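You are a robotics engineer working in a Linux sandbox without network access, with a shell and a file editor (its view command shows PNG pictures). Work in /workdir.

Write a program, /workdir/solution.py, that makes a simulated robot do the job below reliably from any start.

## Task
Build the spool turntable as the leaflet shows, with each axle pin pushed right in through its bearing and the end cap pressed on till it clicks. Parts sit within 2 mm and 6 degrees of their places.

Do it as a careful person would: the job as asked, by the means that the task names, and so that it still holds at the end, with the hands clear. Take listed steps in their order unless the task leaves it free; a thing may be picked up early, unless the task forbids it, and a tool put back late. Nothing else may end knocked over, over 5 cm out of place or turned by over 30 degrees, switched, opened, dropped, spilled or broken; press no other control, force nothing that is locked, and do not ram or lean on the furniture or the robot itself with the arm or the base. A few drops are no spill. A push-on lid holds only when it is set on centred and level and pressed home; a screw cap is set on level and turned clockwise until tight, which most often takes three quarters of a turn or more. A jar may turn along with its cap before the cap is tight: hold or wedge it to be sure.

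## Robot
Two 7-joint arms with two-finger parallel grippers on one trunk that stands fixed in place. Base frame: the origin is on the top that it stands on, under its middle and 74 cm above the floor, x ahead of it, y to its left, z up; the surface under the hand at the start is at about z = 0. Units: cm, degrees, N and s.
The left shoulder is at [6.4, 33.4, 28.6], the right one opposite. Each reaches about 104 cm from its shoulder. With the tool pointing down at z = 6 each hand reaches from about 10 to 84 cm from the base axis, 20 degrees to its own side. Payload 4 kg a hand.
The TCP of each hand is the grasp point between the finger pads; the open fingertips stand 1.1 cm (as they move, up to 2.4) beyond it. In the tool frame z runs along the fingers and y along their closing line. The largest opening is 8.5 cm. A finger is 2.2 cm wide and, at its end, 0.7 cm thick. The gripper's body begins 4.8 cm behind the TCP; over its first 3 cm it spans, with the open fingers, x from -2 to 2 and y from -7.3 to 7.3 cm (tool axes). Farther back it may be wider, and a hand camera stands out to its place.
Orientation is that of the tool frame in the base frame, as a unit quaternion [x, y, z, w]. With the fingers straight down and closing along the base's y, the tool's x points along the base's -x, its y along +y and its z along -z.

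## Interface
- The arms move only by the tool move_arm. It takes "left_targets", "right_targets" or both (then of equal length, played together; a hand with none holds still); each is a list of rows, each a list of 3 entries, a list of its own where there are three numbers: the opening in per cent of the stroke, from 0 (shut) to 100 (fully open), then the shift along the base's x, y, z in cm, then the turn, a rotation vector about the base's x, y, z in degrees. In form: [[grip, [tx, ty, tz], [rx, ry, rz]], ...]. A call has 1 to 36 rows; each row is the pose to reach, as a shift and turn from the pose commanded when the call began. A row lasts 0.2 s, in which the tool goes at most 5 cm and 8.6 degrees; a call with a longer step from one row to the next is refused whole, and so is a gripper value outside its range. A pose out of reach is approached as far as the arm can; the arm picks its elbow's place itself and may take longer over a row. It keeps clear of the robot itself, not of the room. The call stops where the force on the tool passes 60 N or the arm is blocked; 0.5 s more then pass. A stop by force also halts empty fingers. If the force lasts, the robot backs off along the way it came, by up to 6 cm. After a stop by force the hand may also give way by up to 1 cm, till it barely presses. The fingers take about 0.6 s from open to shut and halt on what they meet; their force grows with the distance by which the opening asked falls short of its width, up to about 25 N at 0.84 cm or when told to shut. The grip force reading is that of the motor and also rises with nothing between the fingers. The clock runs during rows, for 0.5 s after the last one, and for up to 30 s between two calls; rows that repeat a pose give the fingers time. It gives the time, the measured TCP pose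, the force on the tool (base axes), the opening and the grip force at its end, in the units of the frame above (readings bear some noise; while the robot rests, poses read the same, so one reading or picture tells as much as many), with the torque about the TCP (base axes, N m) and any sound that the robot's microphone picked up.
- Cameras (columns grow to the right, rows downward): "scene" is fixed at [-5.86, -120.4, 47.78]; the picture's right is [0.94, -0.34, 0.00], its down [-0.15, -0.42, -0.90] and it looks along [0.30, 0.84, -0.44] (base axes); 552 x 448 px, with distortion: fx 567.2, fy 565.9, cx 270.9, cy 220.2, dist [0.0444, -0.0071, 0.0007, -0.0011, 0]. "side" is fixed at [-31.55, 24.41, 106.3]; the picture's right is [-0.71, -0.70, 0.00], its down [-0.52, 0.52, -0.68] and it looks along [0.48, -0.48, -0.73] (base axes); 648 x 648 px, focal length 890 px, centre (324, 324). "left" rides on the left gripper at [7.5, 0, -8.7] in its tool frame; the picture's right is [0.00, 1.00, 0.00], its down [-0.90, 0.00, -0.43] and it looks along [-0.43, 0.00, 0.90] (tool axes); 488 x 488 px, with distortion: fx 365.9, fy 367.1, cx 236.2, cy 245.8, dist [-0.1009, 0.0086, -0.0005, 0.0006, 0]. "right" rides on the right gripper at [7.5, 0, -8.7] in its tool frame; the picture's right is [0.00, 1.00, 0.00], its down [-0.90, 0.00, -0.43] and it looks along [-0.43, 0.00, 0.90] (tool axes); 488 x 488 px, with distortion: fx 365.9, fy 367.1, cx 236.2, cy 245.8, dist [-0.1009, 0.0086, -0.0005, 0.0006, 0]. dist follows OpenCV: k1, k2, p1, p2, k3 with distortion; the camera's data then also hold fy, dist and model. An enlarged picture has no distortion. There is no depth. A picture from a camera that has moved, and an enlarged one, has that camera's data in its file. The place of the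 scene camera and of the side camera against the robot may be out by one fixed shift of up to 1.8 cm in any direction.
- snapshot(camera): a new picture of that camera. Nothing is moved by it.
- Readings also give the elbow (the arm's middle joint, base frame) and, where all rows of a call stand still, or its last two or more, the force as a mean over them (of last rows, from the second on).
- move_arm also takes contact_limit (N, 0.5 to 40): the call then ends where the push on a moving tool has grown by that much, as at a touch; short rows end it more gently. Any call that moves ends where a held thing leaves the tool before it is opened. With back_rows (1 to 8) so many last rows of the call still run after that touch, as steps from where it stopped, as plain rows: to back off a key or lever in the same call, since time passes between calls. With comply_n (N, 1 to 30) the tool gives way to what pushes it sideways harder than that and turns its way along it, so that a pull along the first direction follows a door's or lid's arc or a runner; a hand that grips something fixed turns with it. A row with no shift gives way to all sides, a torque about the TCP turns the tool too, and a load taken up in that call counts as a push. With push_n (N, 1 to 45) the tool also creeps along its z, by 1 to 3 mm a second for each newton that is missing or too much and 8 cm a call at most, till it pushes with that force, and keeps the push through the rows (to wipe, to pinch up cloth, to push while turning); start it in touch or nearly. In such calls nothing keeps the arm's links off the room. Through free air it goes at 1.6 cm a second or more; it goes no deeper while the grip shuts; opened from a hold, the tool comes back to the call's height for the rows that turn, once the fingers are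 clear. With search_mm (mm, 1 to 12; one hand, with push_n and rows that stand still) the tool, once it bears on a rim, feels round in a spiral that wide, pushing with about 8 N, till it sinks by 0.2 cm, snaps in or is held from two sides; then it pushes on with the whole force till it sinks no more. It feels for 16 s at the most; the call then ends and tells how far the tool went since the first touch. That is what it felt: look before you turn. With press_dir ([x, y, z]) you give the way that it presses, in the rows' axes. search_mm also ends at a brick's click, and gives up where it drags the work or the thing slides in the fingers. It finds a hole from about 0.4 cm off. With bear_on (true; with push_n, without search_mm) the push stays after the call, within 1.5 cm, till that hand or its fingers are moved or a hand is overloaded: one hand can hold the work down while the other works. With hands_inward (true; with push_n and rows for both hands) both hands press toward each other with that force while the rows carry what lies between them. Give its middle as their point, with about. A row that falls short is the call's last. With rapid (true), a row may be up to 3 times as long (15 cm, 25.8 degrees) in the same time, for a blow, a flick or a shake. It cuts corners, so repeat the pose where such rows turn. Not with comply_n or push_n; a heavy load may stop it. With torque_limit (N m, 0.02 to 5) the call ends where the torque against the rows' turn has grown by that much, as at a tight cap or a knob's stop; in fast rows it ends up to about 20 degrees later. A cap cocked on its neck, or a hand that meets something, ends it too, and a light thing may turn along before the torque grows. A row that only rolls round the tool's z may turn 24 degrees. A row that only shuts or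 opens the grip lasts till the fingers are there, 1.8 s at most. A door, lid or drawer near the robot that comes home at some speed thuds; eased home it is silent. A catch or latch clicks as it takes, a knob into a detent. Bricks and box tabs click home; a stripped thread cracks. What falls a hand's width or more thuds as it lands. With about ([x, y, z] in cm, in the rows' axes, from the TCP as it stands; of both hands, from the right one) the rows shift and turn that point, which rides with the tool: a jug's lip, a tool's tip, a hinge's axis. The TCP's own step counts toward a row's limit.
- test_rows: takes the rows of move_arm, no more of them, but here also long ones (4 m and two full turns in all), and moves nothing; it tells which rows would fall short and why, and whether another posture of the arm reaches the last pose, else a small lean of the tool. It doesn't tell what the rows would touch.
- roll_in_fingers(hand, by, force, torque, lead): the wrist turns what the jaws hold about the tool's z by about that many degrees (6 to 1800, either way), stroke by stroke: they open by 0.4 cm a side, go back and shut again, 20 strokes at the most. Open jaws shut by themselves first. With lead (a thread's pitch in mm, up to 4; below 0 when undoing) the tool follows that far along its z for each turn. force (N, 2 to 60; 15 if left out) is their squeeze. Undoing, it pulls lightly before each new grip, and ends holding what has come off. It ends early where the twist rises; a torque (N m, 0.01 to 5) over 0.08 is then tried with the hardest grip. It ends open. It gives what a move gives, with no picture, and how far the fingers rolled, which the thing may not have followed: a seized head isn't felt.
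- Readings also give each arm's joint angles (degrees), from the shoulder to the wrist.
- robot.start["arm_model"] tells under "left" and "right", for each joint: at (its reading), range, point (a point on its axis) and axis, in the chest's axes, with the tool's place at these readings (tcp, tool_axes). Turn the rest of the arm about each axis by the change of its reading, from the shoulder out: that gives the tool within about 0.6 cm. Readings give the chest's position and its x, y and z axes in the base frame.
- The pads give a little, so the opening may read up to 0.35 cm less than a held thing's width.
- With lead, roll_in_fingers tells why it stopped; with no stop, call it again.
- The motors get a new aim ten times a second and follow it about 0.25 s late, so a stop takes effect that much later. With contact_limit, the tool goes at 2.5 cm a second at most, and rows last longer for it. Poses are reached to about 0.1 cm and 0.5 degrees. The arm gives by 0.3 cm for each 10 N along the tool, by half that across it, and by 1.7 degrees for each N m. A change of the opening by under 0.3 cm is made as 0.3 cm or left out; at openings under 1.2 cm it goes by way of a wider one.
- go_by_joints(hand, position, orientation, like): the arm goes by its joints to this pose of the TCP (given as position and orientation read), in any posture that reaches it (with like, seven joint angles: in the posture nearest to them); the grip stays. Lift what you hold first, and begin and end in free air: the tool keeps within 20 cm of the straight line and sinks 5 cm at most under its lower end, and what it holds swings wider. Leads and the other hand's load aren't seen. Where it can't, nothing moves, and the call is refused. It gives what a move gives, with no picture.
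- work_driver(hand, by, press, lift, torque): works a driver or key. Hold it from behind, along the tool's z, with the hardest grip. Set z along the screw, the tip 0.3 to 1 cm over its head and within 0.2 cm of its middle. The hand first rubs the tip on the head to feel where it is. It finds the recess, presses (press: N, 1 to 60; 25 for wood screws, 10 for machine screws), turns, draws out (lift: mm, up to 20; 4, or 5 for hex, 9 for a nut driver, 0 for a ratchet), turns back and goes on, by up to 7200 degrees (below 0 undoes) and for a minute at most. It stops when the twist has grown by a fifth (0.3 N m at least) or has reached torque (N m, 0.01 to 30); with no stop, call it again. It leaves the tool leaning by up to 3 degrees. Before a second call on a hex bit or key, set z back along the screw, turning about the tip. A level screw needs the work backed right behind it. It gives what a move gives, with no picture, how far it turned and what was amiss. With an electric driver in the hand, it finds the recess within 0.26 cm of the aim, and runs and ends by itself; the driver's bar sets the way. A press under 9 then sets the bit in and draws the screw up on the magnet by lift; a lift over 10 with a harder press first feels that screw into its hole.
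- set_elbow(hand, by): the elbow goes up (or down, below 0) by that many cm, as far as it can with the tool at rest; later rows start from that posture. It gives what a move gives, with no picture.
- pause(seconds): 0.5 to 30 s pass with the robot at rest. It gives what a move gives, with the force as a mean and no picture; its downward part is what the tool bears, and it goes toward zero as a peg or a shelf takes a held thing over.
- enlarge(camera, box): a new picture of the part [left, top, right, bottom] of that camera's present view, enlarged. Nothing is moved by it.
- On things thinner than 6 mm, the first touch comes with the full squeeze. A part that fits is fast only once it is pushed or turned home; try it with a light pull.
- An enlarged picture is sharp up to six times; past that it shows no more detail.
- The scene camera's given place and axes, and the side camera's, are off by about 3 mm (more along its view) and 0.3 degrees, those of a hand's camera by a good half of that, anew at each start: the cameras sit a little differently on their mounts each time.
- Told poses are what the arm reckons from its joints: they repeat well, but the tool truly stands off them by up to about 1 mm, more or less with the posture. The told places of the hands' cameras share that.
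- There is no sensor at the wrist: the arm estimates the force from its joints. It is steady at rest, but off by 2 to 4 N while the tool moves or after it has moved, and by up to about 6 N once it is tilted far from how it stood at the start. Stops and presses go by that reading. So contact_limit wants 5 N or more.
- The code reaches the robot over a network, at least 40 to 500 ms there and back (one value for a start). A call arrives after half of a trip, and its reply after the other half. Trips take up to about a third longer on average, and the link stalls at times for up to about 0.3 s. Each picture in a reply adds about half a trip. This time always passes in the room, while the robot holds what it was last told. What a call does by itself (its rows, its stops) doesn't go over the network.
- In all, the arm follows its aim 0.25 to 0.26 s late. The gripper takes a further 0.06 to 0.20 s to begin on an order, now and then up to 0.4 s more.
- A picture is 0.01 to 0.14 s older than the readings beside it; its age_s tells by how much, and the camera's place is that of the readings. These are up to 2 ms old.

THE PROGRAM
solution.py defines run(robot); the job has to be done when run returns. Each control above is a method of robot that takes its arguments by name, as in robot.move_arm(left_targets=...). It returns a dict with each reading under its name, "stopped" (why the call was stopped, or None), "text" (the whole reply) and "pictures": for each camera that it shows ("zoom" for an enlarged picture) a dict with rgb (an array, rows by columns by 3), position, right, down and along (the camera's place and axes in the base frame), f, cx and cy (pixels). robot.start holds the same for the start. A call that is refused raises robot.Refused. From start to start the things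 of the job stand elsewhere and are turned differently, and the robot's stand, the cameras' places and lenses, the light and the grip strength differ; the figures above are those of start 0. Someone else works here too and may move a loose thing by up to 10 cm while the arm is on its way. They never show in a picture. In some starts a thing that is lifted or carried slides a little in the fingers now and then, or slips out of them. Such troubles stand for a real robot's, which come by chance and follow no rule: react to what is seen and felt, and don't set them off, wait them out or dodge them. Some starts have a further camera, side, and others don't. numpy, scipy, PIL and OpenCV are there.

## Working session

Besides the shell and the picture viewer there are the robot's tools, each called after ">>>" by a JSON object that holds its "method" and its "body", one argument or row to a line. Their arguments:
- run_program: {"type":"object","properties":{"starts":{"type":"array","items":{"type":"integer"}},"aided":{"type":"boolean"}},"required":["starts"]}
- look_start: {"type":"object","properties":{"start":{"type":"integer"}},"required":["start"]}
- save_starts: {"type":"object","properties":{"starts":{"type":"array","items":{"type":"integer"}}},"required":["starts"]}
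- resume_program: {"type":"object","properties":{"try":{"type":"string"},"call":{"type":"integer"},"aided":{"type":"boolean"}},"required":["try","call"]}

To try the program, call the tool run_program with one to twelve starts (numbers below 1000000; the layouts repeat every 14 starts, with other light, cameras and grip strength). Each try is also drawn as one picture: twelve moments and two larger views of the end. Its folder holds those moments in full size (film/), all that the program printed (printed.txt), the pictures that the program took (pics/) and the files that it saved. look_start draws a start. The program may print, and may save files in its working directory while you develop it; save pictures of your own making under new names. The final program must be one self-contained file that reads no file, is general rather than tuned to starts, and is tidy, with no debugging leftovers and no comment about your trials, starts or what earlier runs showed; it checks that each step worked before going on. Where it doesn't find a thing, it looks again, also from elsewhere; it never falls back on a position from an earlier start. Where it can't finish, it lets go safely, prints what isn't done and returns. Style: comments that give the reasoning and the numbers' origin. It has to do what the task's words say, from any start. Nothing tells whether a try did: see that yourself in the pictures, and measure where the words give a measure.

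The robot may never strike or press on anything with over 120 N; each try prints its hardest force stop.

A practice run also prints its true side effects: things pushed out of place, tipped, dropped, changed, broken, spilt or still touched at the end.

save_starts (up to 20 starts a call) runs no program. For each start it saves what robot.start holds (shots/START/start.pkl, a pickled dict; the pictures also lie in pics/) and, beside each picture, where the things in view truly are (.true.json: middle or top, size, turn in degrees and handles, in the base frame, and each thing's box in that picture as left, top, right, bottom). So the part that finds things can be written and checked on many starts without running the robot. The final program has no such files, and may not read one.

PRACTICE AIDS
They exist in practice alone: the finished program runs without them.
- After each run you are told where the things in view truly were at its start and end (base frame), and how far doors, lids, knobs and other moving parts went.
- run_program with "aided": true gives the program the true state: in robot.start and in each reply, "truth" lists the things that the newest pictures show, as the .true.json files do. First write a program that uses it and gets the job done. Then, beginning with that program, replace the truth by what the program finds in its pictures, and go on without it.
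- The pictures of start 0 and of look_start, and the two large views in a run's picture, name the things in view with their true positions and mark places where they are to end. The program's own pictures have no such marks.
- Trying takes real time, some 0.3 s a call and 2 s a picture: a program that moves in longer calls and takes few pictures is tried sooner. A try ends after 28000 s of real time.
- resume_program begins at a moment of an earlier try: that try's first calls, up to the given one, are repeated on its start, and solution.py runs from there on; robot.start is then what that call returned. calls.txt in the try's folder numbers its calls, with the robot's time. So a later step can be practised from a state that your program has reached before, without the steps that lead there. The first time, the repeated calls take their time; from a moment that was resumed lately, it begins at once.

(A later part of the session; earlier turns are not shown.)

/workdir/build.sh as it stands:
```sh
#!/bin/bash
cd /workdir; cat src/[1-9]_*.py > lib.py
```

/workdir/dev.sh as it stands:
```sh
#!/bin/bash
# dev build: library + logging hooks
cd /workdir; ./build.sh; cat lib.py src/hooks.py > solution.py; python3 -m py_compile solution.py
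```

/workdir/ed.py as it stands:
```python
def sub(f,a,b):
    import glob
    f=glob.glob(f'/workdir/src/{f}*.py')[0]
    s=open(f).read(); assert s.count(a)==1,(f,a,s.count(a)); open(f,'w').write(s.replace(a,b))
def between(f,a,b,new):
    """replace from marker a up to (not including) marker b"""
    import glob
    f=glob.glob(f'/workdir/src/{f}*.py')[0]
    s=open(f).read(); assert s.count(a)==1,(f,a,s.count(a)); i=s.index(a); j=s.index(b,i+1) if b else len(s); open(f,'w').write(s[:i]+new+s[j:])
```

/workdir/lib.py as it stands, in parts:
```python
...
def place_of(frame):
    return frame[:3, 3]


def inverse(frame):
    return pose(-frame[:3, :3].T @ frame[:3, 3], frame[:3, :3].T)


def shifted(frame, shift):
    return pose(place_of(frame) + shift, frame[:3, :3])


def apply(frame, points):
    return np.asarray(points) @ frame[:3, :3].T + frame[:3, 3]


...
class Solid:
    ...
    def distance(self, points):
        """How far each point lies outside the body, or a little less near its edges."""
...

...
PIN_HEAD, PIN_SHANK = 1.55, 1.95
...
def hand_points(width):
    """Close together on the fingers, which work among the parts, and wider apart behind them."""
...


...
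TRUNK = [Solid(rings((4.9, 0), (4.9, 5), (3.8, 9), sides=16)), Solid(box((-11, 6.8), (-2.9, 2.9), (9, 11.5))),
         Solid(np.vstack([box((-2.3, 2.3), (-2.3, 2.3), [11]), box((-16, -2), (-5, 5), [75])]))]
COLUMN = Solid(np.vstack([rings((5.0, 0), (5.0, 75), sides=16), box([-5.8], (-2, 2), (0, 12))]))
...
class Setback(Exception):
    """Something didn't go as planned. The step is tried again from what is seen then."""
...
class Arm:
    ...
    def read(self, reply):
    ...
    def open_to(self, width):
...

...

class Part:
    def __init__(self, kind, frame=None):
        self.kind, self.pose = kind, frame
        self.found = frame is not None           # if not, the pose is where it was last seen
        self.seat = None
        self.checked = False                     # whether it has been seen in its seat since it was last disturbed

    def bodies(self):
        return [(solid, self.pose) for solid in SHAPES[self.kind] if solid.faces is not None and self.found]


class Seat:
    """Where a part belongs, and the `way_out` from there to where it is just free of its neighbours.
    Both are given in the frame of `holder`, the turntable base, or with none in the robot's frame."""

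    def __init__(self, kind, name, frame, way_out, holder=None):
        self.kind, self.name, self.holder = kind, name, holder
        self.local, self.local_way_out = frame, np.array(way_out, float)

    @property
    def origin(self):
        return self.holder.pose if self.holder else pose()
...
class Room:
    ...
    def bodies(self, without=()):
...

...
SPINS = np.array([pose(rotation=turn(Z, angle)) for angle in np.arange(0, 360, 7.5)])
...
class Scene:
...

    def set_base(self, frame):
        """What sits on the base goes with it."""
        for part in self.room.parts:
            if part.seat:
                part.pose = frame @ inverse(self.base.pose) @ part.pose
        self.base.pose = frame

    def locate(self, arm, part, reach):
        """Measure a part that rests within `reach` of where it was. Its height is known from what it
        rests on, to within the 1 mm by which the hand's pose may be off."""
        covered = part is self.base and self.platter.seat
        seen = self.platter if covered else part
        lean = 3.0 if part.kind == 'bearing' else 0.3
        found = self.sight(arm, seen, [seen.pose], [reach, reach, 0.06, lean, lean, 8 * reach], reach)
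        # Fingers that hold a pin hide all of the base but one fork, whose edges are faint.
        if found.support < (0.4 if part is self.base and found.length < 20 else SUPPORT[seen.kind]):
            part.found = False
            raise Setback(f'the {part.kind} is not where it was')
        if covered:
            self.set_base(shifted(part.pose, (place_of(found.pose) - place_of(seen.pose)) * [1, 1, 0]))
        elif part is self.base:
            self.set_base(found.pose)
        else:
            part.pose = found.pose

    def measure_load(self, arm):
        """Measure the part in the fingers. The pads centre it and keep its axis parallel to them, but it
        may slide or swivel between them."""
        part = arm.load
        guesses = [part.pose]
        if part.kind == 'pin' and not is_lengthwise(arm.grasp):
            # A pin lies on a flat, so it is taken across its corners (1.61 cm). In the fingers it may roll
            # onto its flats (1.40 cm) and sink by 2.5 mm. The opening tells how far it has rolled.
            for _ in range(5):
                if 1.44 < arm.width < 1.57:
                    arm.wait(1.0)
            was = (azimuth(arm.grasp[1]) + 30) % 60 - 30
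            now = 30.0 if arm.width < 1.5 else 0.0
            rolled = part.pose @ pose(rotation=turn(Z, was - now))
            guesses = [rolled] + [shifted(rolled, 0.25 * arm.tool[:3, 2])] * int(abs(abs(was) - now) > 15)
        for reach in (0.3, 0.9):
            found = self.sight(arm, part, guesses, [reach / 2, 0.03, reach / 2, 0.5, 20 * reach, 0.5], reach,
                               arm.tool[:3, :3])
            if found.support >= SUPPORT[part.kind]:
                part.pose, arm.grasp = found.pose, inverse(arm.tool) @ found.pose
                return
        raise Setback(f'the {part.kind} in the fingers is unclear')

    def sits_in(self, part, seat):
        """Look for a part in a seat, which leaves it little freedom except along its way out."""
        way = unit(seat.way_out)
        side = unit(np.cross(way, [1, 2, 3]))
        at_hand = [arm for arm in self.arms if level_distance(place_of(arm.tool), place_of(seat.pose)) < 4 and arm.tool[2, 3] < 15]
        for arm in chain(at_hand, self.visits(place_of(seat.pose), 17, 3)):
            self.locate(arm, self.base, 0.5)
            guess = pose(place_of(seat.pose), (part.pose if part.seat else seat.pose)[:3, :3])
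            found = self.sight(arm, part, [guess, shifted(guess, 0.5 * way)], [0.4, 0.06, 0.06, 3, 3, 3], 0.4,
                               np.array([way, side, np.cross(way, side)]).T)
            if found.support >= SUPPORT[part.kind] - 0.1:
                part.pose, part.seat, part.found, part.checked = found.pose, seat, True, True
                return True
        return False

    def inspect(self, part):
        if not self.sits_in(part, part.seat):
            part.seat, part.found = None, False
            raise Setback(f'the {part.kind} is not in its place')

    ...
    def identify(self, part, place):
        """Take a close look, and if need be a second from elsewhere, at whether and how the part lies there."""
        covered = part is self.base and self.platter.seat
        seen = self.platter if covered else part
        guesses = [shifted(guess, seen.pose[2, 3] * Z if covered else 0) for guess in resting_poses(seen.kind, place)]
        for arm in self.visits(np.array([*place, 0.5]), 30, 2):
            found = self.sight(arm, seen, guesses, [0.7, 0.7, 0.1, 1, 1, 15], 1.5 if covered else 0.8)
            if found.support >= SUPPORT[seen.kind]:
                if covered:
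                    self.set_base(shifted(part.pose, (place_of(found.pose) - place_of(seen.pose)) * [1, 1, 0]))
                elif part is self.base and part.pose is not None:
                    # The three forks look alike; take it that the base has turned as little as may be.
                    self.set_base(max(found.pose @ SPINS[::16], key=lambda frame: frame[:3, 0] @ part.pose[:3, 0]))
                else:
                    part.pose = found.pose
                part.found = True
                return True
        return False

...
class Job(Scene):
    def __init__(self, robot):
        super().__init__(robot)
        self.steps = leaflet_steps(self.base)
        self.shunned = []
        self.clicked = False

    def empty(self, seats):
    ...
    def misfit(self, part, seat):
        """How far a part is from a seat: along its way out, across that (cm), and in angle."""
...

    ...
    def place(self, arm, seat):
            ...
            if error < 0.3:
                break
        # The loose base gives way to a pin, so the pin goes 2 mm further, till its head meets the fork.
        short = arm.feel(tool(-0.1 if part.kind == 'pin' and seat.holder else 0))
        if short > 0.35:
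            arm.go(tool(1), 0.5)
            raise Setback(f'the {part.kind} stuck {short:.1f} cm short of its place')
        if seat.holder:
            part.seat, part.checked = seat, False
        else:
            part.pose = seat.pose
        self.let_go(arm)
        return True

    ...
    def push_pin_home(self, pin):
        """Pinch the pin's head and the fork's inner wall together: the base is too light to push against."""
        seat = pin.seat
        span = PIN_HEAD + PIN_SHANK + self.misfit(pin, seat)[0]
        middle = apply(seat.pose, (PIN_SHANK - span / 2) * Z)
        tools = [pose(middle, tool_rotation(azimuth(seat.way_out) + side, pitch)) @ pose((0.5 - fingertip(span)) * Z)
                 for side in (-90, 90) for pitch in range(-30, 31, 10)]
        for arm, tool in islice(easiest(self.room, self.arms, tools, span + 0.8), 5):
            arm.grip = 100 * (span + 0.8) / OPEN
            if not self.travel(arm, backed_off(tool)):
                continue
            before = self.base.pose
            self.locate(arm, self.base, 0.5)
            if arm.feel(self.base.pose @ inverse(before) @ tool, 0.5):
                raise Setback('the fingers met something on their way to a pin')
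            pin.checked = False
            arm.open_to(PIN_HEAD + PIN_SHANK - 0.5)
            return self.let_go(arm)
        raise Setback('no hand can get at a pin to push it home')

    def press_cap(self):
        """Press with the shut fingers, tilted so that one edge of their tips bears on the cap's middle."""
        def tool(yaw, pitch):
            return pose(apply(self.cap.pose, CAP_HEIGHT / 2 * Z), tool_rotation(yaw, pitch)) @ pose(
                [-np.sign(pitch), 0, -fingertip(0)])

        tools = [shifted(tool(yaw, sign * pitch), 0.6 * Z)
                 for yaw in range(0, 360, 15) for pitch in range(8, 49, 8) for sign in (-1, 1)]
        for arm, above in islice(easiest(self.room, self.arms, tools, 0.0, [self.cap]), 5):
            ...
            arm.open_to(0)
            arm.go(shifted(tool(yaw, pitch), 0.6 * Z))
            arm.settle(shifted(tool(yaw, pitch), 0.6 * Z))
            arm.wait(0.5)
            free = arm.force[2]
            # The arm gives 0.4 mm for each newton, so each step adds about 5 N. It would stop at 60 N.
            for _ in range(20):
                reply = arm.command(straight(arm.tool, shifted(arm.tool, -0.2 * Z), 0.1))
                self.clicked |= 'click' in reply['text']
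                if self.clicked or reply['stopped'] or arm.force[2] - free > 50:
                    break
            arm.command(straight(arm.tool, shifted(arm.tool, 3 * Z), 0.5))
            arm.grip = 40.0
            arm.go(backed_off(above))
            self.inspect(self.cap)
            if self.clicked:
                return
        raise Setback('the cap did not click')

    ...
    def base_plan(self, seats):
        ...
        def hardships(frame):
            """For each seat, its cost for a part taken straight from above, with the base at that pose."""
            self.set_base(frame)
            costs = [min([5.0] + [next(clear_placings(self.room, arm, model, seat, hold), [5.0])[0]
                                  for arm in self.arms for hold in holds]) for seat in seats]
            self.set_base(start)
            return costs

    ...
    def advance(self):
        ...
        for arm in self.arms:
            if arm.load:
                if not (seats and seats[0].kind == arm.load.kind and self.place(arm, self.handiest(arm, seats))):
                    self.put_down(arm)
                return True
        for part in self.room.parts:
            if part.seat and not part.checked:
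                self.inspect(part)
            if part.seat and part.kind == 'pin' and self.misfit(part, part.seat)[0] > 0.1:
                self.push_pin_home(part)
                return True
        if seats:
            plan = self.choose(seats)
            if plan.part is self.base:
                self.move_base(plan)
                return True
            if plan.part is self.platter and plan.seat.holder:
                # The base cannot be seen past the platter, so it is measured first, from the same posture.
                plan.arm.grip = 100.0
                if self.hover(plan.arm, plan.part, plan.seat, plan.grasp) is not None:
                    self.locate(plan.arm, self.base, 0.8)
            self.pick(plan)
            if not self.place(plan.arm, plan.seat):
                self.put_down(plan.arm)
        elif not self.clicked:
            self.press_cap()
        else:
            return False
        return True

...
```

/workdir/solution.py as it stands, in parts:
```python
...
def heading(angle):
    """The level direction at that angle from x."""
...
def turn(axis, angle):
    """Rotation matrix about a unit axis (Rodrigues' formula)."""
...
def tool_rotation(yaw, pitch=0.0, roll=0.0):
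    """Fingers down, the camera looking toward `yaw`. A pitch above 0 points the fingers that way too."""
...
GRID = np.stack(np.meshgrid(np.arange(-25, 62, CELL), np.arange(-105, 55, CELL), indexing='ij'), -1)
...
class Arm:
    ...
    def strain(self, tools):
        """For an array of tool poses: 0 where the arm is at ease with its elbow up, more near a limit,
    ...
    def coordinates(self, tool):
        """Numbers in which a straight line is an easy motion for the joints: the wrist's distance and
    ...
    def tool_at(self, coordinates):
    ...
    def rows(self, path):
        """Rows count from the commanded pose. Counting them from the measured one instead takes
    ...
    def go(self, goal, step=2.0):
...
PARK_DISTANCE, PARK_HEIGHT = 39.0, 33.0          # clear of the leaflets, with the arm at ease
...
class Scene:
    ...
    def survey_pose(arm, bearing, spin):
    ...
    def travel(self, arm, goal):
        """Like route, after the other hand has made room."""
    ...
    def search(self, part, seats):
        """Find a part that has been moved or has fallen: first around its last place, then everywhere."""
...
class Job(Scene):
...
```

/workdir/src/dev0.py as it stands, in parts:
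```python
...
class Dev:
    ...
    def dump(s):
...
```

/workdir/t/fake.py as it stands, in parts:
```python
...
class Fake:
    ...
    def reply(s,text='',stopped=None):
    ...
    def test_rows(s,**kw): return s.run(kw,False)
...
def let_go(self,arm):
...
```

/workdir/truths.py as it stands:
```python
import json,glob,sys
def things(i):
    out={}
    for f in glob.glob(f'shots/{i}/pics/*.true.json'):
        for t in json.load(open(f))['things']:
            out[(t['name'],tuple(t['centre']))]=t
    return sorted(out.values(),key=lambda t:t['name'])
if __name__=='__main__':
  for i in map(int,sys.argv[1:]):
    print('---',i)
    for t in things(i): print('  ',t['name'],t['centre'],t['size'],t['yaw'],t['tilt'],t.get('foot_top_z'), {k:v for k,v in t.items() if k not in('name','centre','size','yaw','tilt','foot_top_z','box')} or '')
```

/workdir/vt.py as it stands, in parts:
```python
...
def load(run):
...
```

```bash
cd /workdir
cat > /tmp/e.py <<'E'
from ed import *
between(6,"class Part:","    def bodies(self):",'''class Part:
    def __init__(self, kind, frame=None):
        self.kind, self.seat, self.local = kind, None, frame
        self.found = frame is not None           # if not, the pose is where it was last seen
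        self.checked = False                     # seen in its seat since it was last disturbed
        self.pressed = False                     # felt or heard to be home

    @property
    def pose(self):
        """A part in a seat goes wherever the base goes."""
        return self.seat.origin @ self.local if self.seat else self.local

    @pose.setter
    def pose(self, frame):
        self.local = inverse(self.seat.origin) @ frame if self.seat else frame

    def set_seat(self, seat):
        frame, self.seat = self.pose, seat
        self.pose, self.checked, self.pressed = frame, False, False

''')
between(7,"    def set_base(self","    def locate(self","")
between(7,"        if covered:\n            self.set_base(shifted(part.pose","    def measure_load","""        part.pose = shifted(part.pose, (place_of(found.pose) - place_of(seen.pose)) * [1, 1, 0]) if covered else found.pose

""")
sub(7,"self.set_base(shifted(part.pose, (place_of(found.pose) - place_of(seen.pose)) * [1, 1, 0]))","part.pose = shifted(part.pose, (place_of(found.pose) - place_of(seen.pose)) * [1, 1, 0])")
sub(7,"self.set_base(max(found.pose @ SPINS[::16], key=lambda frame: frame[:3, 0] @ part.pose[:3, 0]))","part.pose = max(found.pose @ SPINS[::16], key=lambda frame: frame[:3, 0] @ part.pose[:3, 0])")
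sub(7,"""                part.pose, part.seat, part.found, part.checked = found.pose, seat, True, True
""","""                if part.seat is not seat:
                    part.set_seat(seat)
                part.pose, part.found, part.checked = found.pose, True, True
""")
sub(7,"            part.seat, part.found = None, False\n","            part.set_seat(None)\n            part.found = False\n")
sub(8,"            part.seat, part.checked = seat, False\n","            part.set_seat(seat)\n")
sub(8,"            self.set_base(frame)\n","            self.base.pose = frame\n")
sub(8,"            self.set_base(start)\n","            self.base.pose = start\n")
sub(8,"        self.clicked = False\n","")
sub(8,"""                self.clicked |= 'click' in reply['text']
                if self.clicked or""","""                self.cap.pressed |= 'click' in reply['text']
                if self.cap.pressed or""")
sub(8,"            if self.clicked:","            if self.cap.pressed:")
sub(8,"elif not self.clicked:","elif not self.cap.pressed:")
sub(8,"""            if part.seat and part.kind == 'pin' and self.misfit(part, part.seat)[0] > 0.1:""","""            if part.seat and part.kind == 'pin' and (not part.pressed or self.misfit(part, part.seat)[0] > 0.2):""")
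sub(8,"""            pin.checked = False
            arm.open_to(PIN_HEAD + PIN_SHANK - 0.5)
            return self.let_go(arm)
        raise Setback('no hand can get at a pin to push it home')
""","""            arm.open_to(PIN_HEAD + PIN_SHANK - 0.5)
            # With the pin home the jaws span its length.
            width, pin.checked = arm.width, False
            pin.pressed = abs(width - PIN_HEAD - PIN_SHANK) < 0.1
            self.let_go(arm)
            if not pin.pressed:
                raise Setback(f'the fingers closed to {width} cm over a pin and its fork')
            return
        pin.pressed = self.misfit(pin, seat)[0] < 0.12
        if not pin.pressed:
            raise Setback('no hand can get at a pin to push it home')
""")
s=open('/workdir/t/fake.py').read()
s=s.replace("            k.w=w\n","            k.w=max(w,3.47) if 2.9<w<3.1 and k.w>4 else w\n")
open('/workdir/t/fake.py','w').write(s)
E
python3 /tmp/e.py; ./dev.sh; export OMP_NUM_THREADS=1 OPENBLAS_NUM_THREADS=1;  ./py t/fake.py 4 11
```

```text
4 OK 15s t=387 10  
11 OK 12s t=412 10 ['FLIP [115.  38. 102. 117. -38.  76. -33.]'] 
```

>>> {"method": "run_program", "body": {
  "starts": [4],
  "aided": true
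}}

```text
start 4: the program ran to its end; ended at 2719 s after 2755 calls; force stops 0; side effects: none; picture: runs/021_start4/film.png
truly, at the start (base frame, cm): turntable base middle [19.6, -27.1, 3.0], turned -78.0 degrees; ball bearing middle [28.9, -4.8, 1.5], turned 0.0 degrees; axle pin middle [8.4, -17.3, 0.7], turned -148.0 degrees; ball bearing middle [28.9, -8.8, 1.5], turned 0.0 degrees; axle pin middle [14.0, -8.9, 0.7], turned 156.0 degrees; ball bearing middle [28.9, -12.8, 1.5], turned 0.0 degrees; axle pin middle [23.9, 1.6, 0.7], turned -164.0 degrees; ball bearing middle [29.0, -1.4, 1.6], turned -90.0 degrees; platter middle [21.3, -48.4, 1.1], turned 4.0 degrees; end cap middle [9.4, -42.3, 0.8], turned 134.0 degrees; leaflet middle [48.6, -21.5, 13.3], turned -89.0 degrees; clogged hot end middle [20.9, 19.9, 1.5], turned -90.0 degrees; clamp nut middle [25.3, 35.6, 7.0], turned -90.0 degrees; leaflet middle [48.9, 37.0, 13.3], turned -90.0 degrees
truly, at the end (base frame, cm): turntable base middle [19.8, -26.2, 3.0], turned -7.0 degrees; ball bearing middle [24.3, -24.2, 1.6], turned -67.0 degrees; axle pin middle [25.4, -23.8, 1.6], turned 134.0 degrees; ball bearing middle [19.2, -31.2, 1.6], turned 173.0 degrees; axle pin middle [19.1, -32.0, 1.6], turned 159.0 degrees; ball bearing middle [15.7, -23.2, 1.6], turned -126.0 degrees; axle pin middle [14.8, -22.6, 1.6], turned 31.0 degrees; ball bearing middle [19.7, -26.2, 3.2], turned 61.0 degrees; platter middle [19.7, -26.2, 3.8], turned 37.0 degrees; end cap middle [19.8, -26.2, 5.8], turned -62.0 degrees; clamp nut middle [25.3, 35.6, 7.0], turned -90.0 degrees; leaflet middle [48.9, 37.0, 13.3], turned -90.0 degrees; fan shroud middle [22.8, 37.0, 5.0], turned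 -90.0 degrees; new hot end middle [20.9, 37.0, 4.4], turned -90.0 degrees
Trying again: the left arm fell short.
Trying again: the left arm fell short.
Trying again: the left arm fell short.
Trying again: the left arm fell short.
Trying again: the left arm fell short.
Trying again: the left arm fell short.
Trying again: the left arm fell short.
Trying again: the left arm fell short.
Trying again: the cap did not click.
Trying again: the cap did not click.
Trying again: the cap did not click.
Trying again: the cap did not click.
Trying again: the cap did not click.
Trying again: the cap did not click.
Trying again: the cap did not click.
Trying again: the cap did not click.
Trying again: the cap did not click.
Trying again: the cap did not click.
Trying again: the cap did not click.
Trying again: the cap did not click.
Trying again: the cap did not click.
Trying again: the cap did not click.
Trying again: the cap did not click.
Trying again: the cap did not click.
Trying again: the cap did not click.
Giving up: too much went wrong.
calls 2755 t 2719.4 pics 479 cpu 61
```

```bash
cd /workdir; grep -n "PICK\|PLACE\|PRESS_CAP\|!! [a-z_]* the left\|MOVE_BASE\|misfit" runs/021_start4/log.txt | cut -c1-130 | sed -E 's/  +/ /g' | sed -n '18,62p'; grep -c -i "click\|sound" runs/021_start4/log.txt
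```

```text
156: 195 227.5 PLACE bearing 2 in its fork
161: 201 231.5 !! place the left arm fell short
164: 204 235.1 PLACE bearing 2 in its fork
170: 212 242.9 !! place the left arm fell short
173: 215 246.6 PLACE bearing 2 in its fork
178: 221 251.1 !! place the left arm fell short
181: 224 254.8 PLACE bearing 2 in its fork
196: 241 270.8 -> misfit bearing 2 in its fork [0.11 0.04 0.77]
197: 241 270.8 PICK pin left -> axle pin 3 cost 0.0 at [ 8.28 -17.34 0.78] [32. -0. 0.]
209: 257 294.3 PLACE axle pin 3
223: 273 312.3 -> misfit axle pin 3 [0.13 0.06 0.94]
234: 284 326.2 -> misfit axle pin 3 [0.06 0.02 1.76]
235: 284 326.2 PICK pin left -> axle pin 1 cost 0.1 at [23.73 1.56 0.74] [16. -0. 0.]
245: 298 344.8 PLACE axle pin 1
262: 317 367.7 -> misfit axle pin 1 [0.12 0.05 1.22]
273: 328 382.5 -> misfit axle pin 1 [0.06 0.02 1.9 ]
274: 328 382.5 MOVE_BASE 
275: 328 382.5 PICK base left -> a handier place cost 0.0 at [ 19.17 -27. 0.01] [75. 0. 0.]
292: 349 408.6 -> misfit bearing 1 in its fork [0.03 0.03 2.57]
296: 351 408.6 -> misfit bearing 2 in its fork [0.02 0.02 2.35]
301: 356 412.9 -> misfit bearing 3 in its fork [-0.13 0.07 3.23]
305: 358 412.9 -> misfit axle pin 3 [0.1 0.05 1.21]
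310: 363 417.3 -> misfit axle pin 1 [0.05 0.02 1.32]
311: 363 417.3 PICK pin left -> axle pin 2 cost 0.4 at [13.8 -8.79 0.76] [-24. -7. 0.]
323: 379 438.5 PLACE axle pin 2
339: 397 459.2 -> misfit axle pin 2 [0.43 0.03 0.62]
351: 409 476.1 -> misfit axle pin 2 [0.07 0.02 2.04]
352: 409 476.1 PICK bearing left -> the bearing on the post cost 0.0 at [29. -1.22 1.6 ] [-0. 0. 0.]
362: 422 492.7 PLACE the bearing on the post
379: 441 514.1 -> misfit the bearing on the post [-0.01 0.02 1.2 ]
385: 449 533.0 PICK platter right -> the platter cost 1.1 at [ 21.27 -48.55 -0.04] [-165. 22. -0.]
394: 461 545.3 PLACE the platter
409: 478 562.8 -> misfit the platter [0.03 0.04 0.15]
410: 478 562.8 PICK cap right -> the end cap cost 2.1 at [ 9.52 -42.27 0.72] [105. 30. 0.]
420: 491 578.6 PLACE the end cap
437: 510 597.9 -> misfit the end cap [-0.06 0.02 1.2 ]
438: 510 597.9 PRESS_CAP 
443: 515 602.9 -> misfit the end cap [-0.03 0. 0.66]
465: 537 624.4 -> misfit the end cap [-0.17 0.02 0.75]
470: 542 627.9 -> misfit the end cap [-0.14 0.02 0.33]
491: 563 648.4 -> misfit the end cap [-0.13 0.02 0.33]
496: 568 652.3 -> misfit the end cap [-0.13 0.02 0.43]
517: 589 673.0 -> misfit the end cap [-0.17 0.02 0.67]
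522: 594 677.7 -> misfit the end cap [-0.17 0.03 0.62]
543: 615 698.3 -> misfit the end cap [-0.18 0.03 0.65]
17
```

```bash
cd /workdir; ./lg 021 510 565 | cut -c1-190 | head -58; grep -i "click\|sound" runs/021_start4/log.txt | head -3 | cut -c1-300;  grep -i "click\|sound" runs/021_start4/calls.txt | head -3 | cut -c1-300
```

```text
510 597 see#138 sits_in r cap s=1.00 L=8 d=[.01 .01 -.06] a=1.2 z=5.83 err [.02 .06 -.07] T [19.3, -26.4, 5.9] y-63 t0
510 597 -> misfit the end cap [-.06 .02 1.2]
510 597 PRESS_CAP 
512 601 mv r 13 [2.28 -25.8 14.58] [-150 16 0] F [0. -.5 -2.2] w 3.39 q [20 9 -8 136 2 51 0] 
512 601 INSPECT cap
514 602 see#139 locate r platter s=.95 L=59 d=[.06 -.02 -0.] a=.2 z=2.73 err [.03 .07 .03] T [19.3, -26.4, 3.8] y36 t0
515 602 see#140 sits_in r cap s=1.00 L=8 d=[0. 0 -.03] a=.8 z=5.87 err [.07 .03 -.03] T [19.3, -26.4, 5.9] y-63 t0
515 602 -> misfit the end cap [-.03 0. .66]
516 604 mv r 2 [2.28 -25.8 14.58] [-150 16 0] F [0. -.5 -2.2] w .0 q [20 9 -8 136 2 51 0] 
517 605 mv r 3 [19.06 -26.57 9.81] [-150 16 0] F [.7 -1.1 -2.1] w .0 q [21 17 -8 142 5 37 -3] 
518 606 mv r 1 [19.18 -26.49 9.76] [-150 16 0] F [-.4 -.9 -.6] w .0 q [21 17 -8 142 5 37 -3] 
519 607 mv r 1 [19.06 -26.46 9.76] [-150 16 0] F [.9 -1.3 .2] w .0 q [21 17 -8 142 4 37 -3] 
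521 609 mv r 2 [19.07 -26.56 9.61] [-150 16 0] F [.8 -.3 1.2] w .0 q [21 18 -8 142 4 37 -2] 
522 610 mv r 2 [19.09 -26.49 9.42] [-150 16 0] F [2.1 .5 -1.1] w .0 q [21 18 -8 142 4 36 -3] 
523 611 mv r 2 [19.12 -26.5 9.2] [-150 16 0] F [2.3 .3 -.4] w .0 q [21 18 -8 143 4 36 -3] 
524 612 mv r 2 [19.14 -26.49 9.17] [-150 16 0] F [1.6 .1 6.1] w .0 q [21 18 -8 143 5 36 -3] 
525 613 mv r 2 [19.13 -26.49 9.08] [-150 16 0] F [1.4 -.2 1.3] w .0 q [21 19 -8 143 5 35 -3] heard: snap
526 614 mv r 2 [19.13 -26.49 9.07] [-150 16 0] F [1.1 -.2 16.5] w .0 q [21 19 -8 143 5 35 -3] 
527 615 mv r 2 [19.13 -26.49 9.06] [-150 16 0] F [.8 -.3 19.8] w .0 q [21 19 -8 143 5 35 -3] 
528 616 mv r 2 [19.13 -26.49 9.05] [-150 16 0] F [.6 -.5 26.5] w .0 q [21 19 -8 143 5 35 -3] 
529 617 mv r 2 [19.12 -26.49 9.04] [-150 16 0] F [.4 -.7 33.1] w .0 q [21 19 -8 143 5 35 -3] 
530 618 mv r 2 [19.12 -26.49 9.03] [-150 16 0] F [.3 -.9 39.7] w .0 q [21 19 -8 143 5 35 -3] 
531 619 mv r 2 [19.12 -26.49 9.03] [-150 16 0] F [.1 -1.1 46.2] w .0 q [21 19 -8 143 5 35 -3] 
532 620 mv r 2 [19.14 -26.46 9.] [-150 16 0] F [0. -1.3 52.8] w .0 q [21 19 -8 143 5 35 -3] 
533 622 mv r 7 [19.05 -26.49 1.41] [-150 16 0] F [1.2 -1.2 -.8] w .0 q [20 16 -8 142 4 39 -2] 
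534 623 mv r 3 [2.24 -25.8 14.58] [-150 16 0] F [-.4 -.5 -.2] w 3.39 q [20 9 -9 136 2 51 0] 
534 623 INSPECT cap
536 624 see#141 locate r platter s=.95 L=59 d=[.01 .01 -.02] a=.3 z=2.71 err [.05 .08 .01] T [19.3, -26.4, 3.8] y36 t0
537 624 see#142 sits_in r cap s=1.00 L=8 d=[.02 0. -.17] a=.1 z=5.73 err [0 .04 -.07] T [19.4, -26.4, 5.8] y-63 t0
537 624 -> misfit the end cap [-.17 .02 .75]
539 626 mv r 7 [2.12 -25.54 14.53] [-135 16 0] F [-.1 -1.4 -1.6] w 3.39 q [22 9 -12 136 6 50 5] 
539 626 INSPECT cap
541 627 see#143 locate r platter s=.95 L=58 d=[-.02 0. 0.] a=.1 z=2.73 err [.03 .08 .03] T [19.3, -26.4, 3.8] y36 t0
542 627 see#144 sits_in r cap s=1.00 L=8 d=[.02 0. -.14] a=.8 z=5.75 err [-.02 .04 -.05] T [19.4, -26.4, 5.8] y-63 t0
542 627 -> misfit the end cap [-.14 .02 .33]
543 629 mv r 2 [2.11 -25.54 14.53] [-135 16 0] F [-.1 -1.4 -1.7] w .0 q [22 9 -12 136 6 50 5] 
544 630 mv r 3 [19.11 -26.63 9.69] [-135 16 0] F [.2 -.5 .2] w .0 q [23 17 -11 143 10 37 2] 
545 631 mv r 1 [19.21 -26.52 9.71] [-135 16 0] F [.1 .4 .1] w .0 q [23 17 -11 143 10 37 2] 
546 632 mv r 1 [19.2 -26.54 9.71] [-135 16 0] F [.1 .4 0.] w .0 q [23 17 -11 143 10 37 2] 
548 634 mv r 2 [19.16 -26.6 9.46] [-135 16 0] F [.4 -1.2 .6] w .0 q [24 18 -11 143 10 36 2] 
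549 635 mv r 2 [19.14 -26.61 9.23] [-135 16 0] F [.4 -.1 .3] w .0 q [24 18 -11 143 11 35 1] 
550 636 mv r 2 [19.18 -26.62 9.09] [-135 16 0] F [-.6 -.7 .5] w .0 q [24 18 -11 143 11 35 1] 
551 637 mv r 2 [19.19 -26.61 9.07] [-135 16 0] F [-.9 -.9 7.] w .0 q [24 18 -11 143 11 35 1] 
552 638 mv r 2 [19.19 -26.61 9.06] [-135 16 0] F [-1.2 -1.2 13.7] w .0 q [24 18 -11 143 11 35 1] 
553 639 mv r 2 [19.19 -26.61 9.05] [-135 16 0] F [-1.4 -1.5 2.4] w .0 q [24 18 -11 143 11 35 1] 
554 640 mv r 2 [19.19 -26.61 9.04] [-135 16 0] F [-1.6 -1.7 27.2] w .0 q [24 18 -11 143 11 35 1] 
555 641 mv r 2 [19.19 -26.61 9.04] [-135 16 0] F [-1.9 -1.9 34.1] w .0 q [24 18 -11 143 11 35 1] 
556 642 mv r 2 [19.19 -26.61 9.04] [-135 16 0] F [-1.9 -2.2 37.3] w .0 q [24 18 -11 143 11 34 1] 
557 643 mv r 2 [19.19 -26.61 9.03] [-135 16 0] F [-2.1 -2.5 44.] w .0 q [24 18 -11 144 11 34 1] 
558 644 mv r 2 [19.19 -26.61 9.02] [-135 16 0] F [-2.3 -2.9 5.8] w .0 q [24 18 -11 144 11 34 1] 
559 646 mv r 7 [19.23 -26.58 1.47] [-135 16 0] F [1.8 -1.4 .2] w .0 q [23 16 -11 142 9 39 3] 
560 647 mv r 3 [2.03 -25.61 14.58] [-135 16 0] F [-.2 -.8 -1.2] w 3.39 q [22 9 -13 136 6 51 5] 
560 647 INSPECT cap
562 648 see#145 locate r platter s=.95 L=59 d=[.04 -.04 .02] a=.3 z=2.74 err [.07 .04 .04] T [19.3, -26.4, 3.8] y36 t0
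563 648 see#146 sits_in r cap s=1.00 L=8 d=[.02 0 -.13] a=.4 z=5.77 err [.02 0 -.03] T [19.4, -26.4, 5.8] y-63 t0
563 648 -> misfit the end cap [-.13 .02 .33]
565 651 mv r 9 [2.33 -26.04 14.6] [-165 16 0] F [1.1 0. -1.5] w 3.39 q [16 9 -6 136 -1 51 -6] 
565 651 INSPECT cap
 642  723.5 !! press_cap the cap did not click
 776  849.5 !! press_cap the cap did not click
 904  969.5 !! press_cap the cap did not click
```

```bash
cd /workdir; ./lg 021 145 204 | grep -v "see#\|INSPECT\|RECOVER" | cut -c1-250 | head -30
```

```text
146 180 mv l 5 [14.71 -27.9 11.66] [-168 7 1] F [-1. -.5 -.7] w 2.16 q [89 52 24 65 -28 69 -75] left hand out of reach, approached as far as the arm can: row 4 (row 4: the arm would meet the other arm; short by .5 cm and .0 degrees)
147 181 PLACE bearing 2 in its fork
148 181 test left hand would fall short: row 3, 4, 5 (row 3: the arm would meet the robot's body; short by 1.1 cm and .0 degrees; no clear posture reaches the last pose from here; it does with the tool turned by [-14.0, -3.0, 2.0] degrees about the b
151 186 mv l 9 [14.85 -28.06 1.02] [-167 7 0] F [-1.1 .6 .3] w 2.16 q [66 55 -28 64 17 65 -103] 
155 189 mv l 1 [14.84 -28.03 9.72] [-167 7 0] F [-1.6 .4 .7] w 2.16 q [66 56 -28 64 17 64 -103] left hand out of reach, approached as far as the arm can: row 1 (row 1: the arm would meet the robot's body; short by 1.3 cm and .0 degrees)
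155 189 !! place the left arm fell short
157 192 mv l 5 [14.83 -28.07 11.95] [-167 7 0] F [-.9 -.4 -1.4] w 2.16 q [66 54 -28 62 17 67 -102] left hand out of reach, approached as far as the arm can: row 5 (row 5: the arm would meet the other arm; short by .7 cm and .0 degrees)
158 193 PLACE bearing 2 in its fork
160 194 mv l 5 [14.74 -28.01 1.02] [-167 8 0] F [-1. -.2 -.1] w 2.16 q [65 56 -29 63 18 65 -103] 
164 197 mv l 1 [14.84 -28.06 8.54] [-167 8 1] F [-.4 .3 .1] w 2.16 q [60 60 -42 65 30 65 -110] 
165 198 mv l 7 feel [14.81 -28.02 8.49] [-167 8 1] F [-.7 .2 -.5] w 2.16 q [60 60 -42 65 30 65 -110] left hand out of reach, approached as far as the arm can: row 1 (row 1: the arm would meet the robot's body; short by .4 cm and .0 degrees)
169 200 mv l 4 [14.81 -28.02 8.49] [-167 8 1] F [-.8 .2 -.5] w 2.16 q [60 60 -42 65 30 65 -110] left hand out of reach, approached as far as the arm can: row 1 (row 1: the arm would meet the robot's body; short by .7 cm and .0 degrees)
169 200 !! place the left arm fell short
171 203 mv l 5 [14.72 -28.06 11.57] [-167 8 1] F [-.3 -.1 -.1] w 2.16 q [60 57 -42 63 29 68 -109] 
172 204 PLACE bearing 2 in its fork
174 206 mv l 5 [14.9 -28. 9.92] [-167 7 0] F [-1.6 .3 .2] w 2.16 q [61 58 -41 63 30 67 -110] 
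178 208 mv l 1 [14.87 -28.01 9.69] [-167 7 0] F [-1.6 .1 .5] w 2.16 q [61 59 -41 64 30 67 -110] left hand out of reach, approached as far as the arm can: row 1 (row 1: the arm would meet the robot's body; short by 1.3 cm and .0 degrees)
178 208 !! place the left arm fell short
180 211 mv l 5 [14.81 -28.07 11.96] [-167 7 0] F [-.8 -.2 .3] w 2.16 q [60 58 -43 62 30 70 -110] left hand out of reach, approached as far as the arm can: row 5 (row 5: the arm would meet the other arm; short by .8 cm and .0 degrees)
181 212 PLACE bearing 2 in its fork
183 214 mv l 5 [14.74 -27.98 9.99] [-167 8 0] F [-.6 -.5 -.6] w 2.16 q [60 59 -42 63 30 68 -110] 
187 216 mv l 1 [14.78 -28.07 9.05] [-167 8 0] F [-.6 -.2 -.6] w 2.16 q [60 60 -42 64 30 66 -110] left hand out of reach, approached as far as the arm can: row 1 (row 1: the arm would meet the robot's body; short by .7 cm and .0 degrees)
188 221 mv l 8 feel [14.8 -28.07 7.3] [-167 8 0] F [-.8 .8 -.5] w 2.16 q [60 101 -134 64 116 117 -127] left hand out of reach, approached as far as the arm can: row 5 (row 5: the arm would meet the robot's body; short by .4 cm and .0 degrees)
192 223 mv l 2 [14.83 -27.98 6.88] [-167 8 0] F [-.1 .2 .4] w 2.16 q [60 102 -134 65 116 117 -127] left hand out of reach, approached as far as the arm can: row 1 (row 1: the arm would meet the robot's body; short by .5 cm and .0 degrees)
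192 223 !! place the left arm fell short
194 226 mv l 5 [14.81 -28.01 9.81] [-167 8 0] F [-.1 .6 -1.] w 2.16 q [60 98 -132 63 113 118 -128] 
195 227 PLACE bearing 2 in its fork
197 229 mv l 5 [14.81 -28.01 1.04] [-167 8 0] F [0. .4 -1.2] w 2.16 q [60 97 -131 63 111 116 -128] 
201 231 mv l 1 [14.81 -28.01 1.04] [-167 8 0] F [0. .4 -1.2] w 2.16 q [60 97 -131 63 111 116 -128] left hand out of reach, approached as far as the arm can: row 1 (row 1: the arm would meet the robot's body; short by 1.5 cm and .0 degrees)
201 231 !! place the left arm fell short
```

```bash
cd /workdir; sed -i 's/s\/0\\.(\[0-9\])\/.\\1\/g/s\/([^0-9])0\\.([0-9])\/\\1.\\2\/g/' lg; tail -1 lg
cat > exp/e13.py <<'E'

def _run(robot):
    import re
    job = Job(robot); out = []
    job.room.heights[:] = 0; job.room.heights[GRID[..., 0] > 38] = 28
    L, R = job.arms
    for arm in job.arms:
        arm.go(shifted(arm.tool, max(PARK_HEIGHT - arm.tool[2, 3], 0) * Z), 3.0)
        arm.go(job.survey_pose(arm, *arm.coordinates(arm.tool)[[1, 5]]), 3.0)
    def probe(arm, centre, az, leans, spins, zs):
        c = np.array([*centre, 0.0])
        for lean in leans:
            for spin in spins:
                def tool(d, z):
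                    rot = turn(heading(az + 90), lean) @ tool_rotation(az + 180 + spin)
                    return pose(c + d * heading(az) + z * Z, rot)
                if not np.isfinite(arm.strain(tool(21, 10))): continue
                for z in zs:
                    a, b = arm.coordinates(arm.tool), arm.coordinates(tool(21, 16))
                    lead = [arm.tool_at(a + (b - a) * k) for k in (.25, .5, .75, 1)]
                    ds = 21 - 0.5 * np.arange(31)
                    r = robot.test_rows(**{arm.name + '_targets': arm.rows(lead + [tool(d, z) for d in ds])})
                    m = re.search(r'\(row (\d+): ([^;]*);', r['text'])
                    k = int(m.group(1)) - 5 if m else 99
                    out.append(dict(arm=arm.name, centre=centre, az=az, lean=lean, spin=spin, z=z, k=k, why=m.group(2) if m else '', tool=tool(21 - 0.5 * min(k, 31), z), text=r['text'][:200]))
    spins = range(0, 360, 45)
    job.travel(L, L.tool_at([52, -68, 20, 0, 0, 0]))
    probe(L, (6, -33), 45, (0, 20), spins, (3, 10))
    probe(L, (0, 0), 20, (0,), spins, (3, 10))
    probe(L, (0, 0), -50, (0,), spins, (3,))
    job.travel(R, R.tool_at([32, 0, 20, 0, 0, 0]))
    probe(R, (6, -33), 0, (30, 45), spins, (3, 10))
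    job.travel(R, R.tool_at([34, 55, 20, 0, 0, 0]))
    probe(R, (0, 0), -30, (0,), spins, (3,))
    pickle.dump(out, open('probe.pkl', 'wb'))
E
./dev.sh; cat exp/e13.py >> solution.py
```

```text
awk -v a=${2:-0} -v b=${3:-99999} '$1>=a && $1<=b' $f | sed -E 's/^ *([0-9]+) +([0-9]+)\.[0-9] +/\1 \2 /; s/  +/ /g; s/ [0-9.]+s$//; s/\[ /[/g; s/ \]/]/g; s/-0\. /0 /g; s/([^0-9])0\.([0-9])/\1.\2/g' 
```

>>> {"method": "run_program", "body": {
  "starts": [2],
  "aided": true
}}

```text
start 2: the program ran to its end; ended at 42 s after 99 calls; force stops 0; side effects: none; picture: runs/022_start2/film.png
truly, at the start (base frame, cm): turntable base middle [25.7, -22.5, 3.0], turned 112.0 degrees; ball bearing middle [28.9, -4.8, 1.5], turned 0.0 degrees; axle pin middle [11.8, -15.6, 0.7], turned -155.0 degrees; ball bearing middle [28.9, -8.8, 1.5], turned 0.0 degrees; axle pin middle [1.0, -17.5, 0.7], turned -141.0 degrees; ball bearing middle [28.9, -12.8, 1.5], turned 0.0 degrees; axle pin middle [17.4, -0.4, 0.7], turned 165.0 degrees; ball bearing middle [29.0, -1.4, 1.6], turned -90.0 degrees; platter middle [15.2, -52.8, 1.1], turned -169.0 degrees; end cap middle [12.8, -26.8, 0.8], turned -71.0 degrees; leaflet middle [49.4, -30.3, 13.3], turned -85.0 degrees
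truly, at the end (base frame, cm): turntable base middle [25.7, -22.5, 3.0], turned 112.0 degrees; ball bearing middle [28.9, -4.8, 1.5], turned 0.0 degrees; axle pin middle [11.8, -15.6, 0.7], turned -155.0 degrees; ball bearing middle [28.9, -8.8, 1.5], turned 0.0 degrees; axle pin middle [1.0, -17.5, 0.7], turned -141.0 degrees; ball bearing middle [28.9, -12.8, 1.5], turned 0.0 degrees; axle pin middle [17.4, -0.4, 0.7], turned 165.0 degrees; ball bearing middle [29.0, -1.4, 1.6], turned -90.0 degrees; platter middle [15.2, -52.8, 1.1], turned -169.0 degrees; end cap middle [12.8, -26.8, 0.8], turned -71.0 degrees; clogged hot end middle [20.9, 19.9, 1.5], turned -90.0 degrees; leaflet middle [49.4, -30.3, 13.3], turned -85.0 degrees; leaflet middle [48.9, 37.0, 13.3], turned -90.0 degrees
calls 99 t 41.6 pics 0 cpu 3
```

```bash
cd /workdir; cat > t/t17.py <<'E'
from vt import *
import sys
out=pickle.load(open(glob.glob(f'runs/{sys.argv[1]}*')[0]+'/probe.pkl','rb'))
from itertools import groupby
loc=hand_points(8.5)
for key,g in groupby(out,key=lambda o:(o['arm'],o['centre'],o['az'],o['lean'])):
    print(key)
    for z in (3,10):
        g=list(g); s=''
        for o in g:
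            if o['z']!=z: continue
            pts=apply(o['tool'],loc); c=o['centre']
            if c[1]: d=np.hypot(pts[:,0]-6,pts[:,1]+33)-4.6
            else: d=np.min([so.distance(pts) for so in TRUNK],0)
            i=d.argmin(); w=o['why']; w='B' if 'body' in w else 'O' if 'other' in w else 'S' if 'itself' in w else w[:12]
            s+=f" | {o['spin']}:{21-.5*o['k'] if o['k']<99 else 0}{w} g{d[i]:.1f}@{loc[i][2]:.0f}"
        if s: print('  z',z,s)
E
./py t/t17.py 022
```

```text
('left', (6, -33), 45, 0)
  z 3  | 0:10.5O g0.5@-12 | 90:12.5B g0.6@-3 | 135:12.5B g-0.1@-16 | 180:15.0B g0.7@-11 | 225:13.0B g0.4@-16 | 270:12.5B g0.6@-3 | 315:10.0B g0.5@-7
  z 10  | 0:10.5B g0.5@-12 | 90:12.5B g0.6@-3 | 135:13.5O g0.8@-16 | 180:15.0B g0.7@-11 | 225:13.5O g0.8@-16 | 270:12.5B g0.6@-3 | 315:10.0O g0.5@-7
('left', (6, -33), 45, 20)
  z 3  | 0:7.0B g0.4@-9 | 45:8.5B g0.3@1 | 135:9.0B g0.7@1 | 180:10.5B g-0.5@-8 | 225:8.5B g0.3@1 | 270:10.5B g0.1@-3 | 315:9.0B g0.7@1
  z 10  | 0:7.0B g0.4@-9 | 45:8.5B g0.3@1 | 135:9.0B g0.7@1 | 180:11.0O g0.0@-8 | 225:8.5O g0.3@1 | 270:10.5B g0.1@-3 | 315:9.0B g0.7@1
('left', (0, 0), 20, 0)
  z 3  | 0:6.5B g-1.2@-11 | 45:8.5B g-0.8@-7 | 135:8.5B g-1.2@-7 | 180:10.5B g-1.4@-10 | 225:8.5B g-0.8@-16 | 270:10.5B g-1.3@-3 | 315:8.5B g-1.2@-7
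  z 10  | 0:0 g-1.8@-9 | 45:6.0B g-0.5@-8 | 135:6.0B g-2.6@-16 | 180:8.5B g-2.4@-11 | 225:6.0B g-2.0@-16 | 270:8.0B g-1.6@-3 | 315:6.0B g-1.0@-1
('left', (0, 0), -50, 0)
  z 3  | 0:6.5B g-1.3@-12 | 45:8.5B g-1.2@-7 | 90:10.5B g-1.3@-3 | 180:10.5B g-1.7@-10 | 225:8.5B g-1.3@-16 | 270:10.5B g-1.3@-3 | 315:8.5B g-0.4@-8
('right', (6, -33), 0, 30)
  z 3  | 0:8.0joint 4 at i g3.0@-8 | 45:8.5B g0.4@1 | 90:10.5B g0.9@0 | 135:9.0B g0.9@1 | 225:8.5joint 4 at i g0.4@1 | 270:10.5B g0.9@0 | 315:9.0B g0.9@1
  z 10  | 0:6.5joint 4 at i g1.5@-8 | 45:8.5B g0.4@1 | 90:10.5B g0.9@0 | 135:9.0B g0.9@1 | 225:8.5B g0.4@1 | 270:10.5B g0.9@0 | 315:9.0B g0.9@1
('right', (6, -33), 0, 45)
  z 3  | 0:0 g1.2@1 | 45:8.5B g0.8@1 | 90:9.5B g0.6@1 | 135:8.5B g0.8@1 | 225:8.0B g0.4@1 | 270:9.5B g0.6@1 | 315:8.5B g0.8@1
  z 10  | 0:0 g1.2@1 | 45:8.5B g0.8@1 | 90:9.5B g0.6@1 | 135:8.5B g0.8@1 | 225:8.0B g0.4@1 | 270:9.5B g0.6@1 | 315:8.5B g0.8@1
('right', (0, 0), -30, 0)
  z 3  | 0:6.5B g-1.4@-10 | 45:8.5B g-1.2@-7 | 90:10.5B g-1.3@-3 | 135:8.5B g-0.7@-16 | 180:10.5B g-1.5@-10 | 225:8.5B g-1.2@-7 | 315:8.5B g-0.4@-8
```

```bash
cd /workdir; cat > t/t18.py <<'E'
from vt import *
loc=hand_points(2.2)
for z in (8.5,9.7,11.9):
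    T=pose([14.82,-28.03,z],tool_rotation(-167.5,7.5)); pts=apply(T,loc); d=np.hypot(pts[:,0]-6,pts[:,1]+33)-4.6; i=d.argmin(); print(d[i],loc[i],pts[i], COLUMN.distance(pts-[6,-33,0]).min())
import pickle
print([pickle.load(open(f'shots/{i}/start.pkl','rb'))['arm_model']['right']['point'][0] for i in (2,4,6)])
print([pickle.load(open(f'shots/{i}/start.pkl','rb'))['chest position'] for i in (2,4,6)])
E
./py t/t18.py;  ./lg 021 128 146 | grep -v "see#" | cut -c1-290
```

```text
0.9316056417477139 [-5.4  1.7 -8.1] [ 10.993 -30.62   17.236] 0.5702635760318238
0.9316056417477139 [-5.4  1.7 -8.1] [ 10.993 -30.62   18.436] 0.5702635760318238
0.9316056417477139 [-5.4  1.7 -8.1] [ 10.993 -30.62   20.636] 0.5702635760318238
[[6.0, -33.0, -12.83], [6.0, -33.0, -12.83], [6.0, -33.0, -12.83]]
[[0.0, 0.01, 28.57], [-0.0, 0.01, 28.57], [-0.01, 0.0, 28.58]]
128 161 mv l 12 [29.01 -9.46 8.09] [90 8 0] F [-.9 -.3 -1.] w 3.44 q [66 42 4 89 1 55 26] 
131 163 mv l 1 [28.84 -9.44 6.17] [90 8 0] F [.1 .6 -.5] w 3.44 q [66 44 4 90 1 53 26] 
132 165 mv l 7 feel [28.92 -8.95 3.13] [90 8 0] F [-.7 1.1 -.3] w 3.44 q [66 47 4 92 1 49 26] 
135 168 mv l 2 [28.92 -8.97 3.16] [91 8 0] F [-.6 .9 -.4] w 2.16 q [66 47 4 92 1 49 26] 
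136 169 mv l 3 [28.96 -8.99 5.18] [91 8 0] F [-1.3 .3 -.5] w 2.16 q [66 45 5 91 0 51 27] 
138 170 PLACE bearing 2 in its fork
140 175 mv l 20 [14.71 -27.93 9.99] [-168 7 1] F [-1.1 -.4 -.5] w 2.16 q [89 53 24 66 -29 67 -74] 
144 177 mv l 1 [14.73 -27.9 9.78] [-168 7 1] F [-1. -.5 .1] w 2.16 q [89 53 24 66 -29 66 -74] left hand out of reach, approached as far as the arm can: row 1 (row 1: the arm would meet the robot's body; short by 1.3 cm and 1.0 degrees)
144 177 !! place the left arm fell short
144 177 RECOVER 
146 180 mv l 5 [14.71 -27.9 11.66] [-168 7 1] F [-1. -.5 -.7] w 2.16 q [89 52 24 65 -28 69 -75] left hand out of reach, approached as far as the arm can: row 4 (row 4: the arm would meet the other arm; short by .5 cm and .0 degrees)
```

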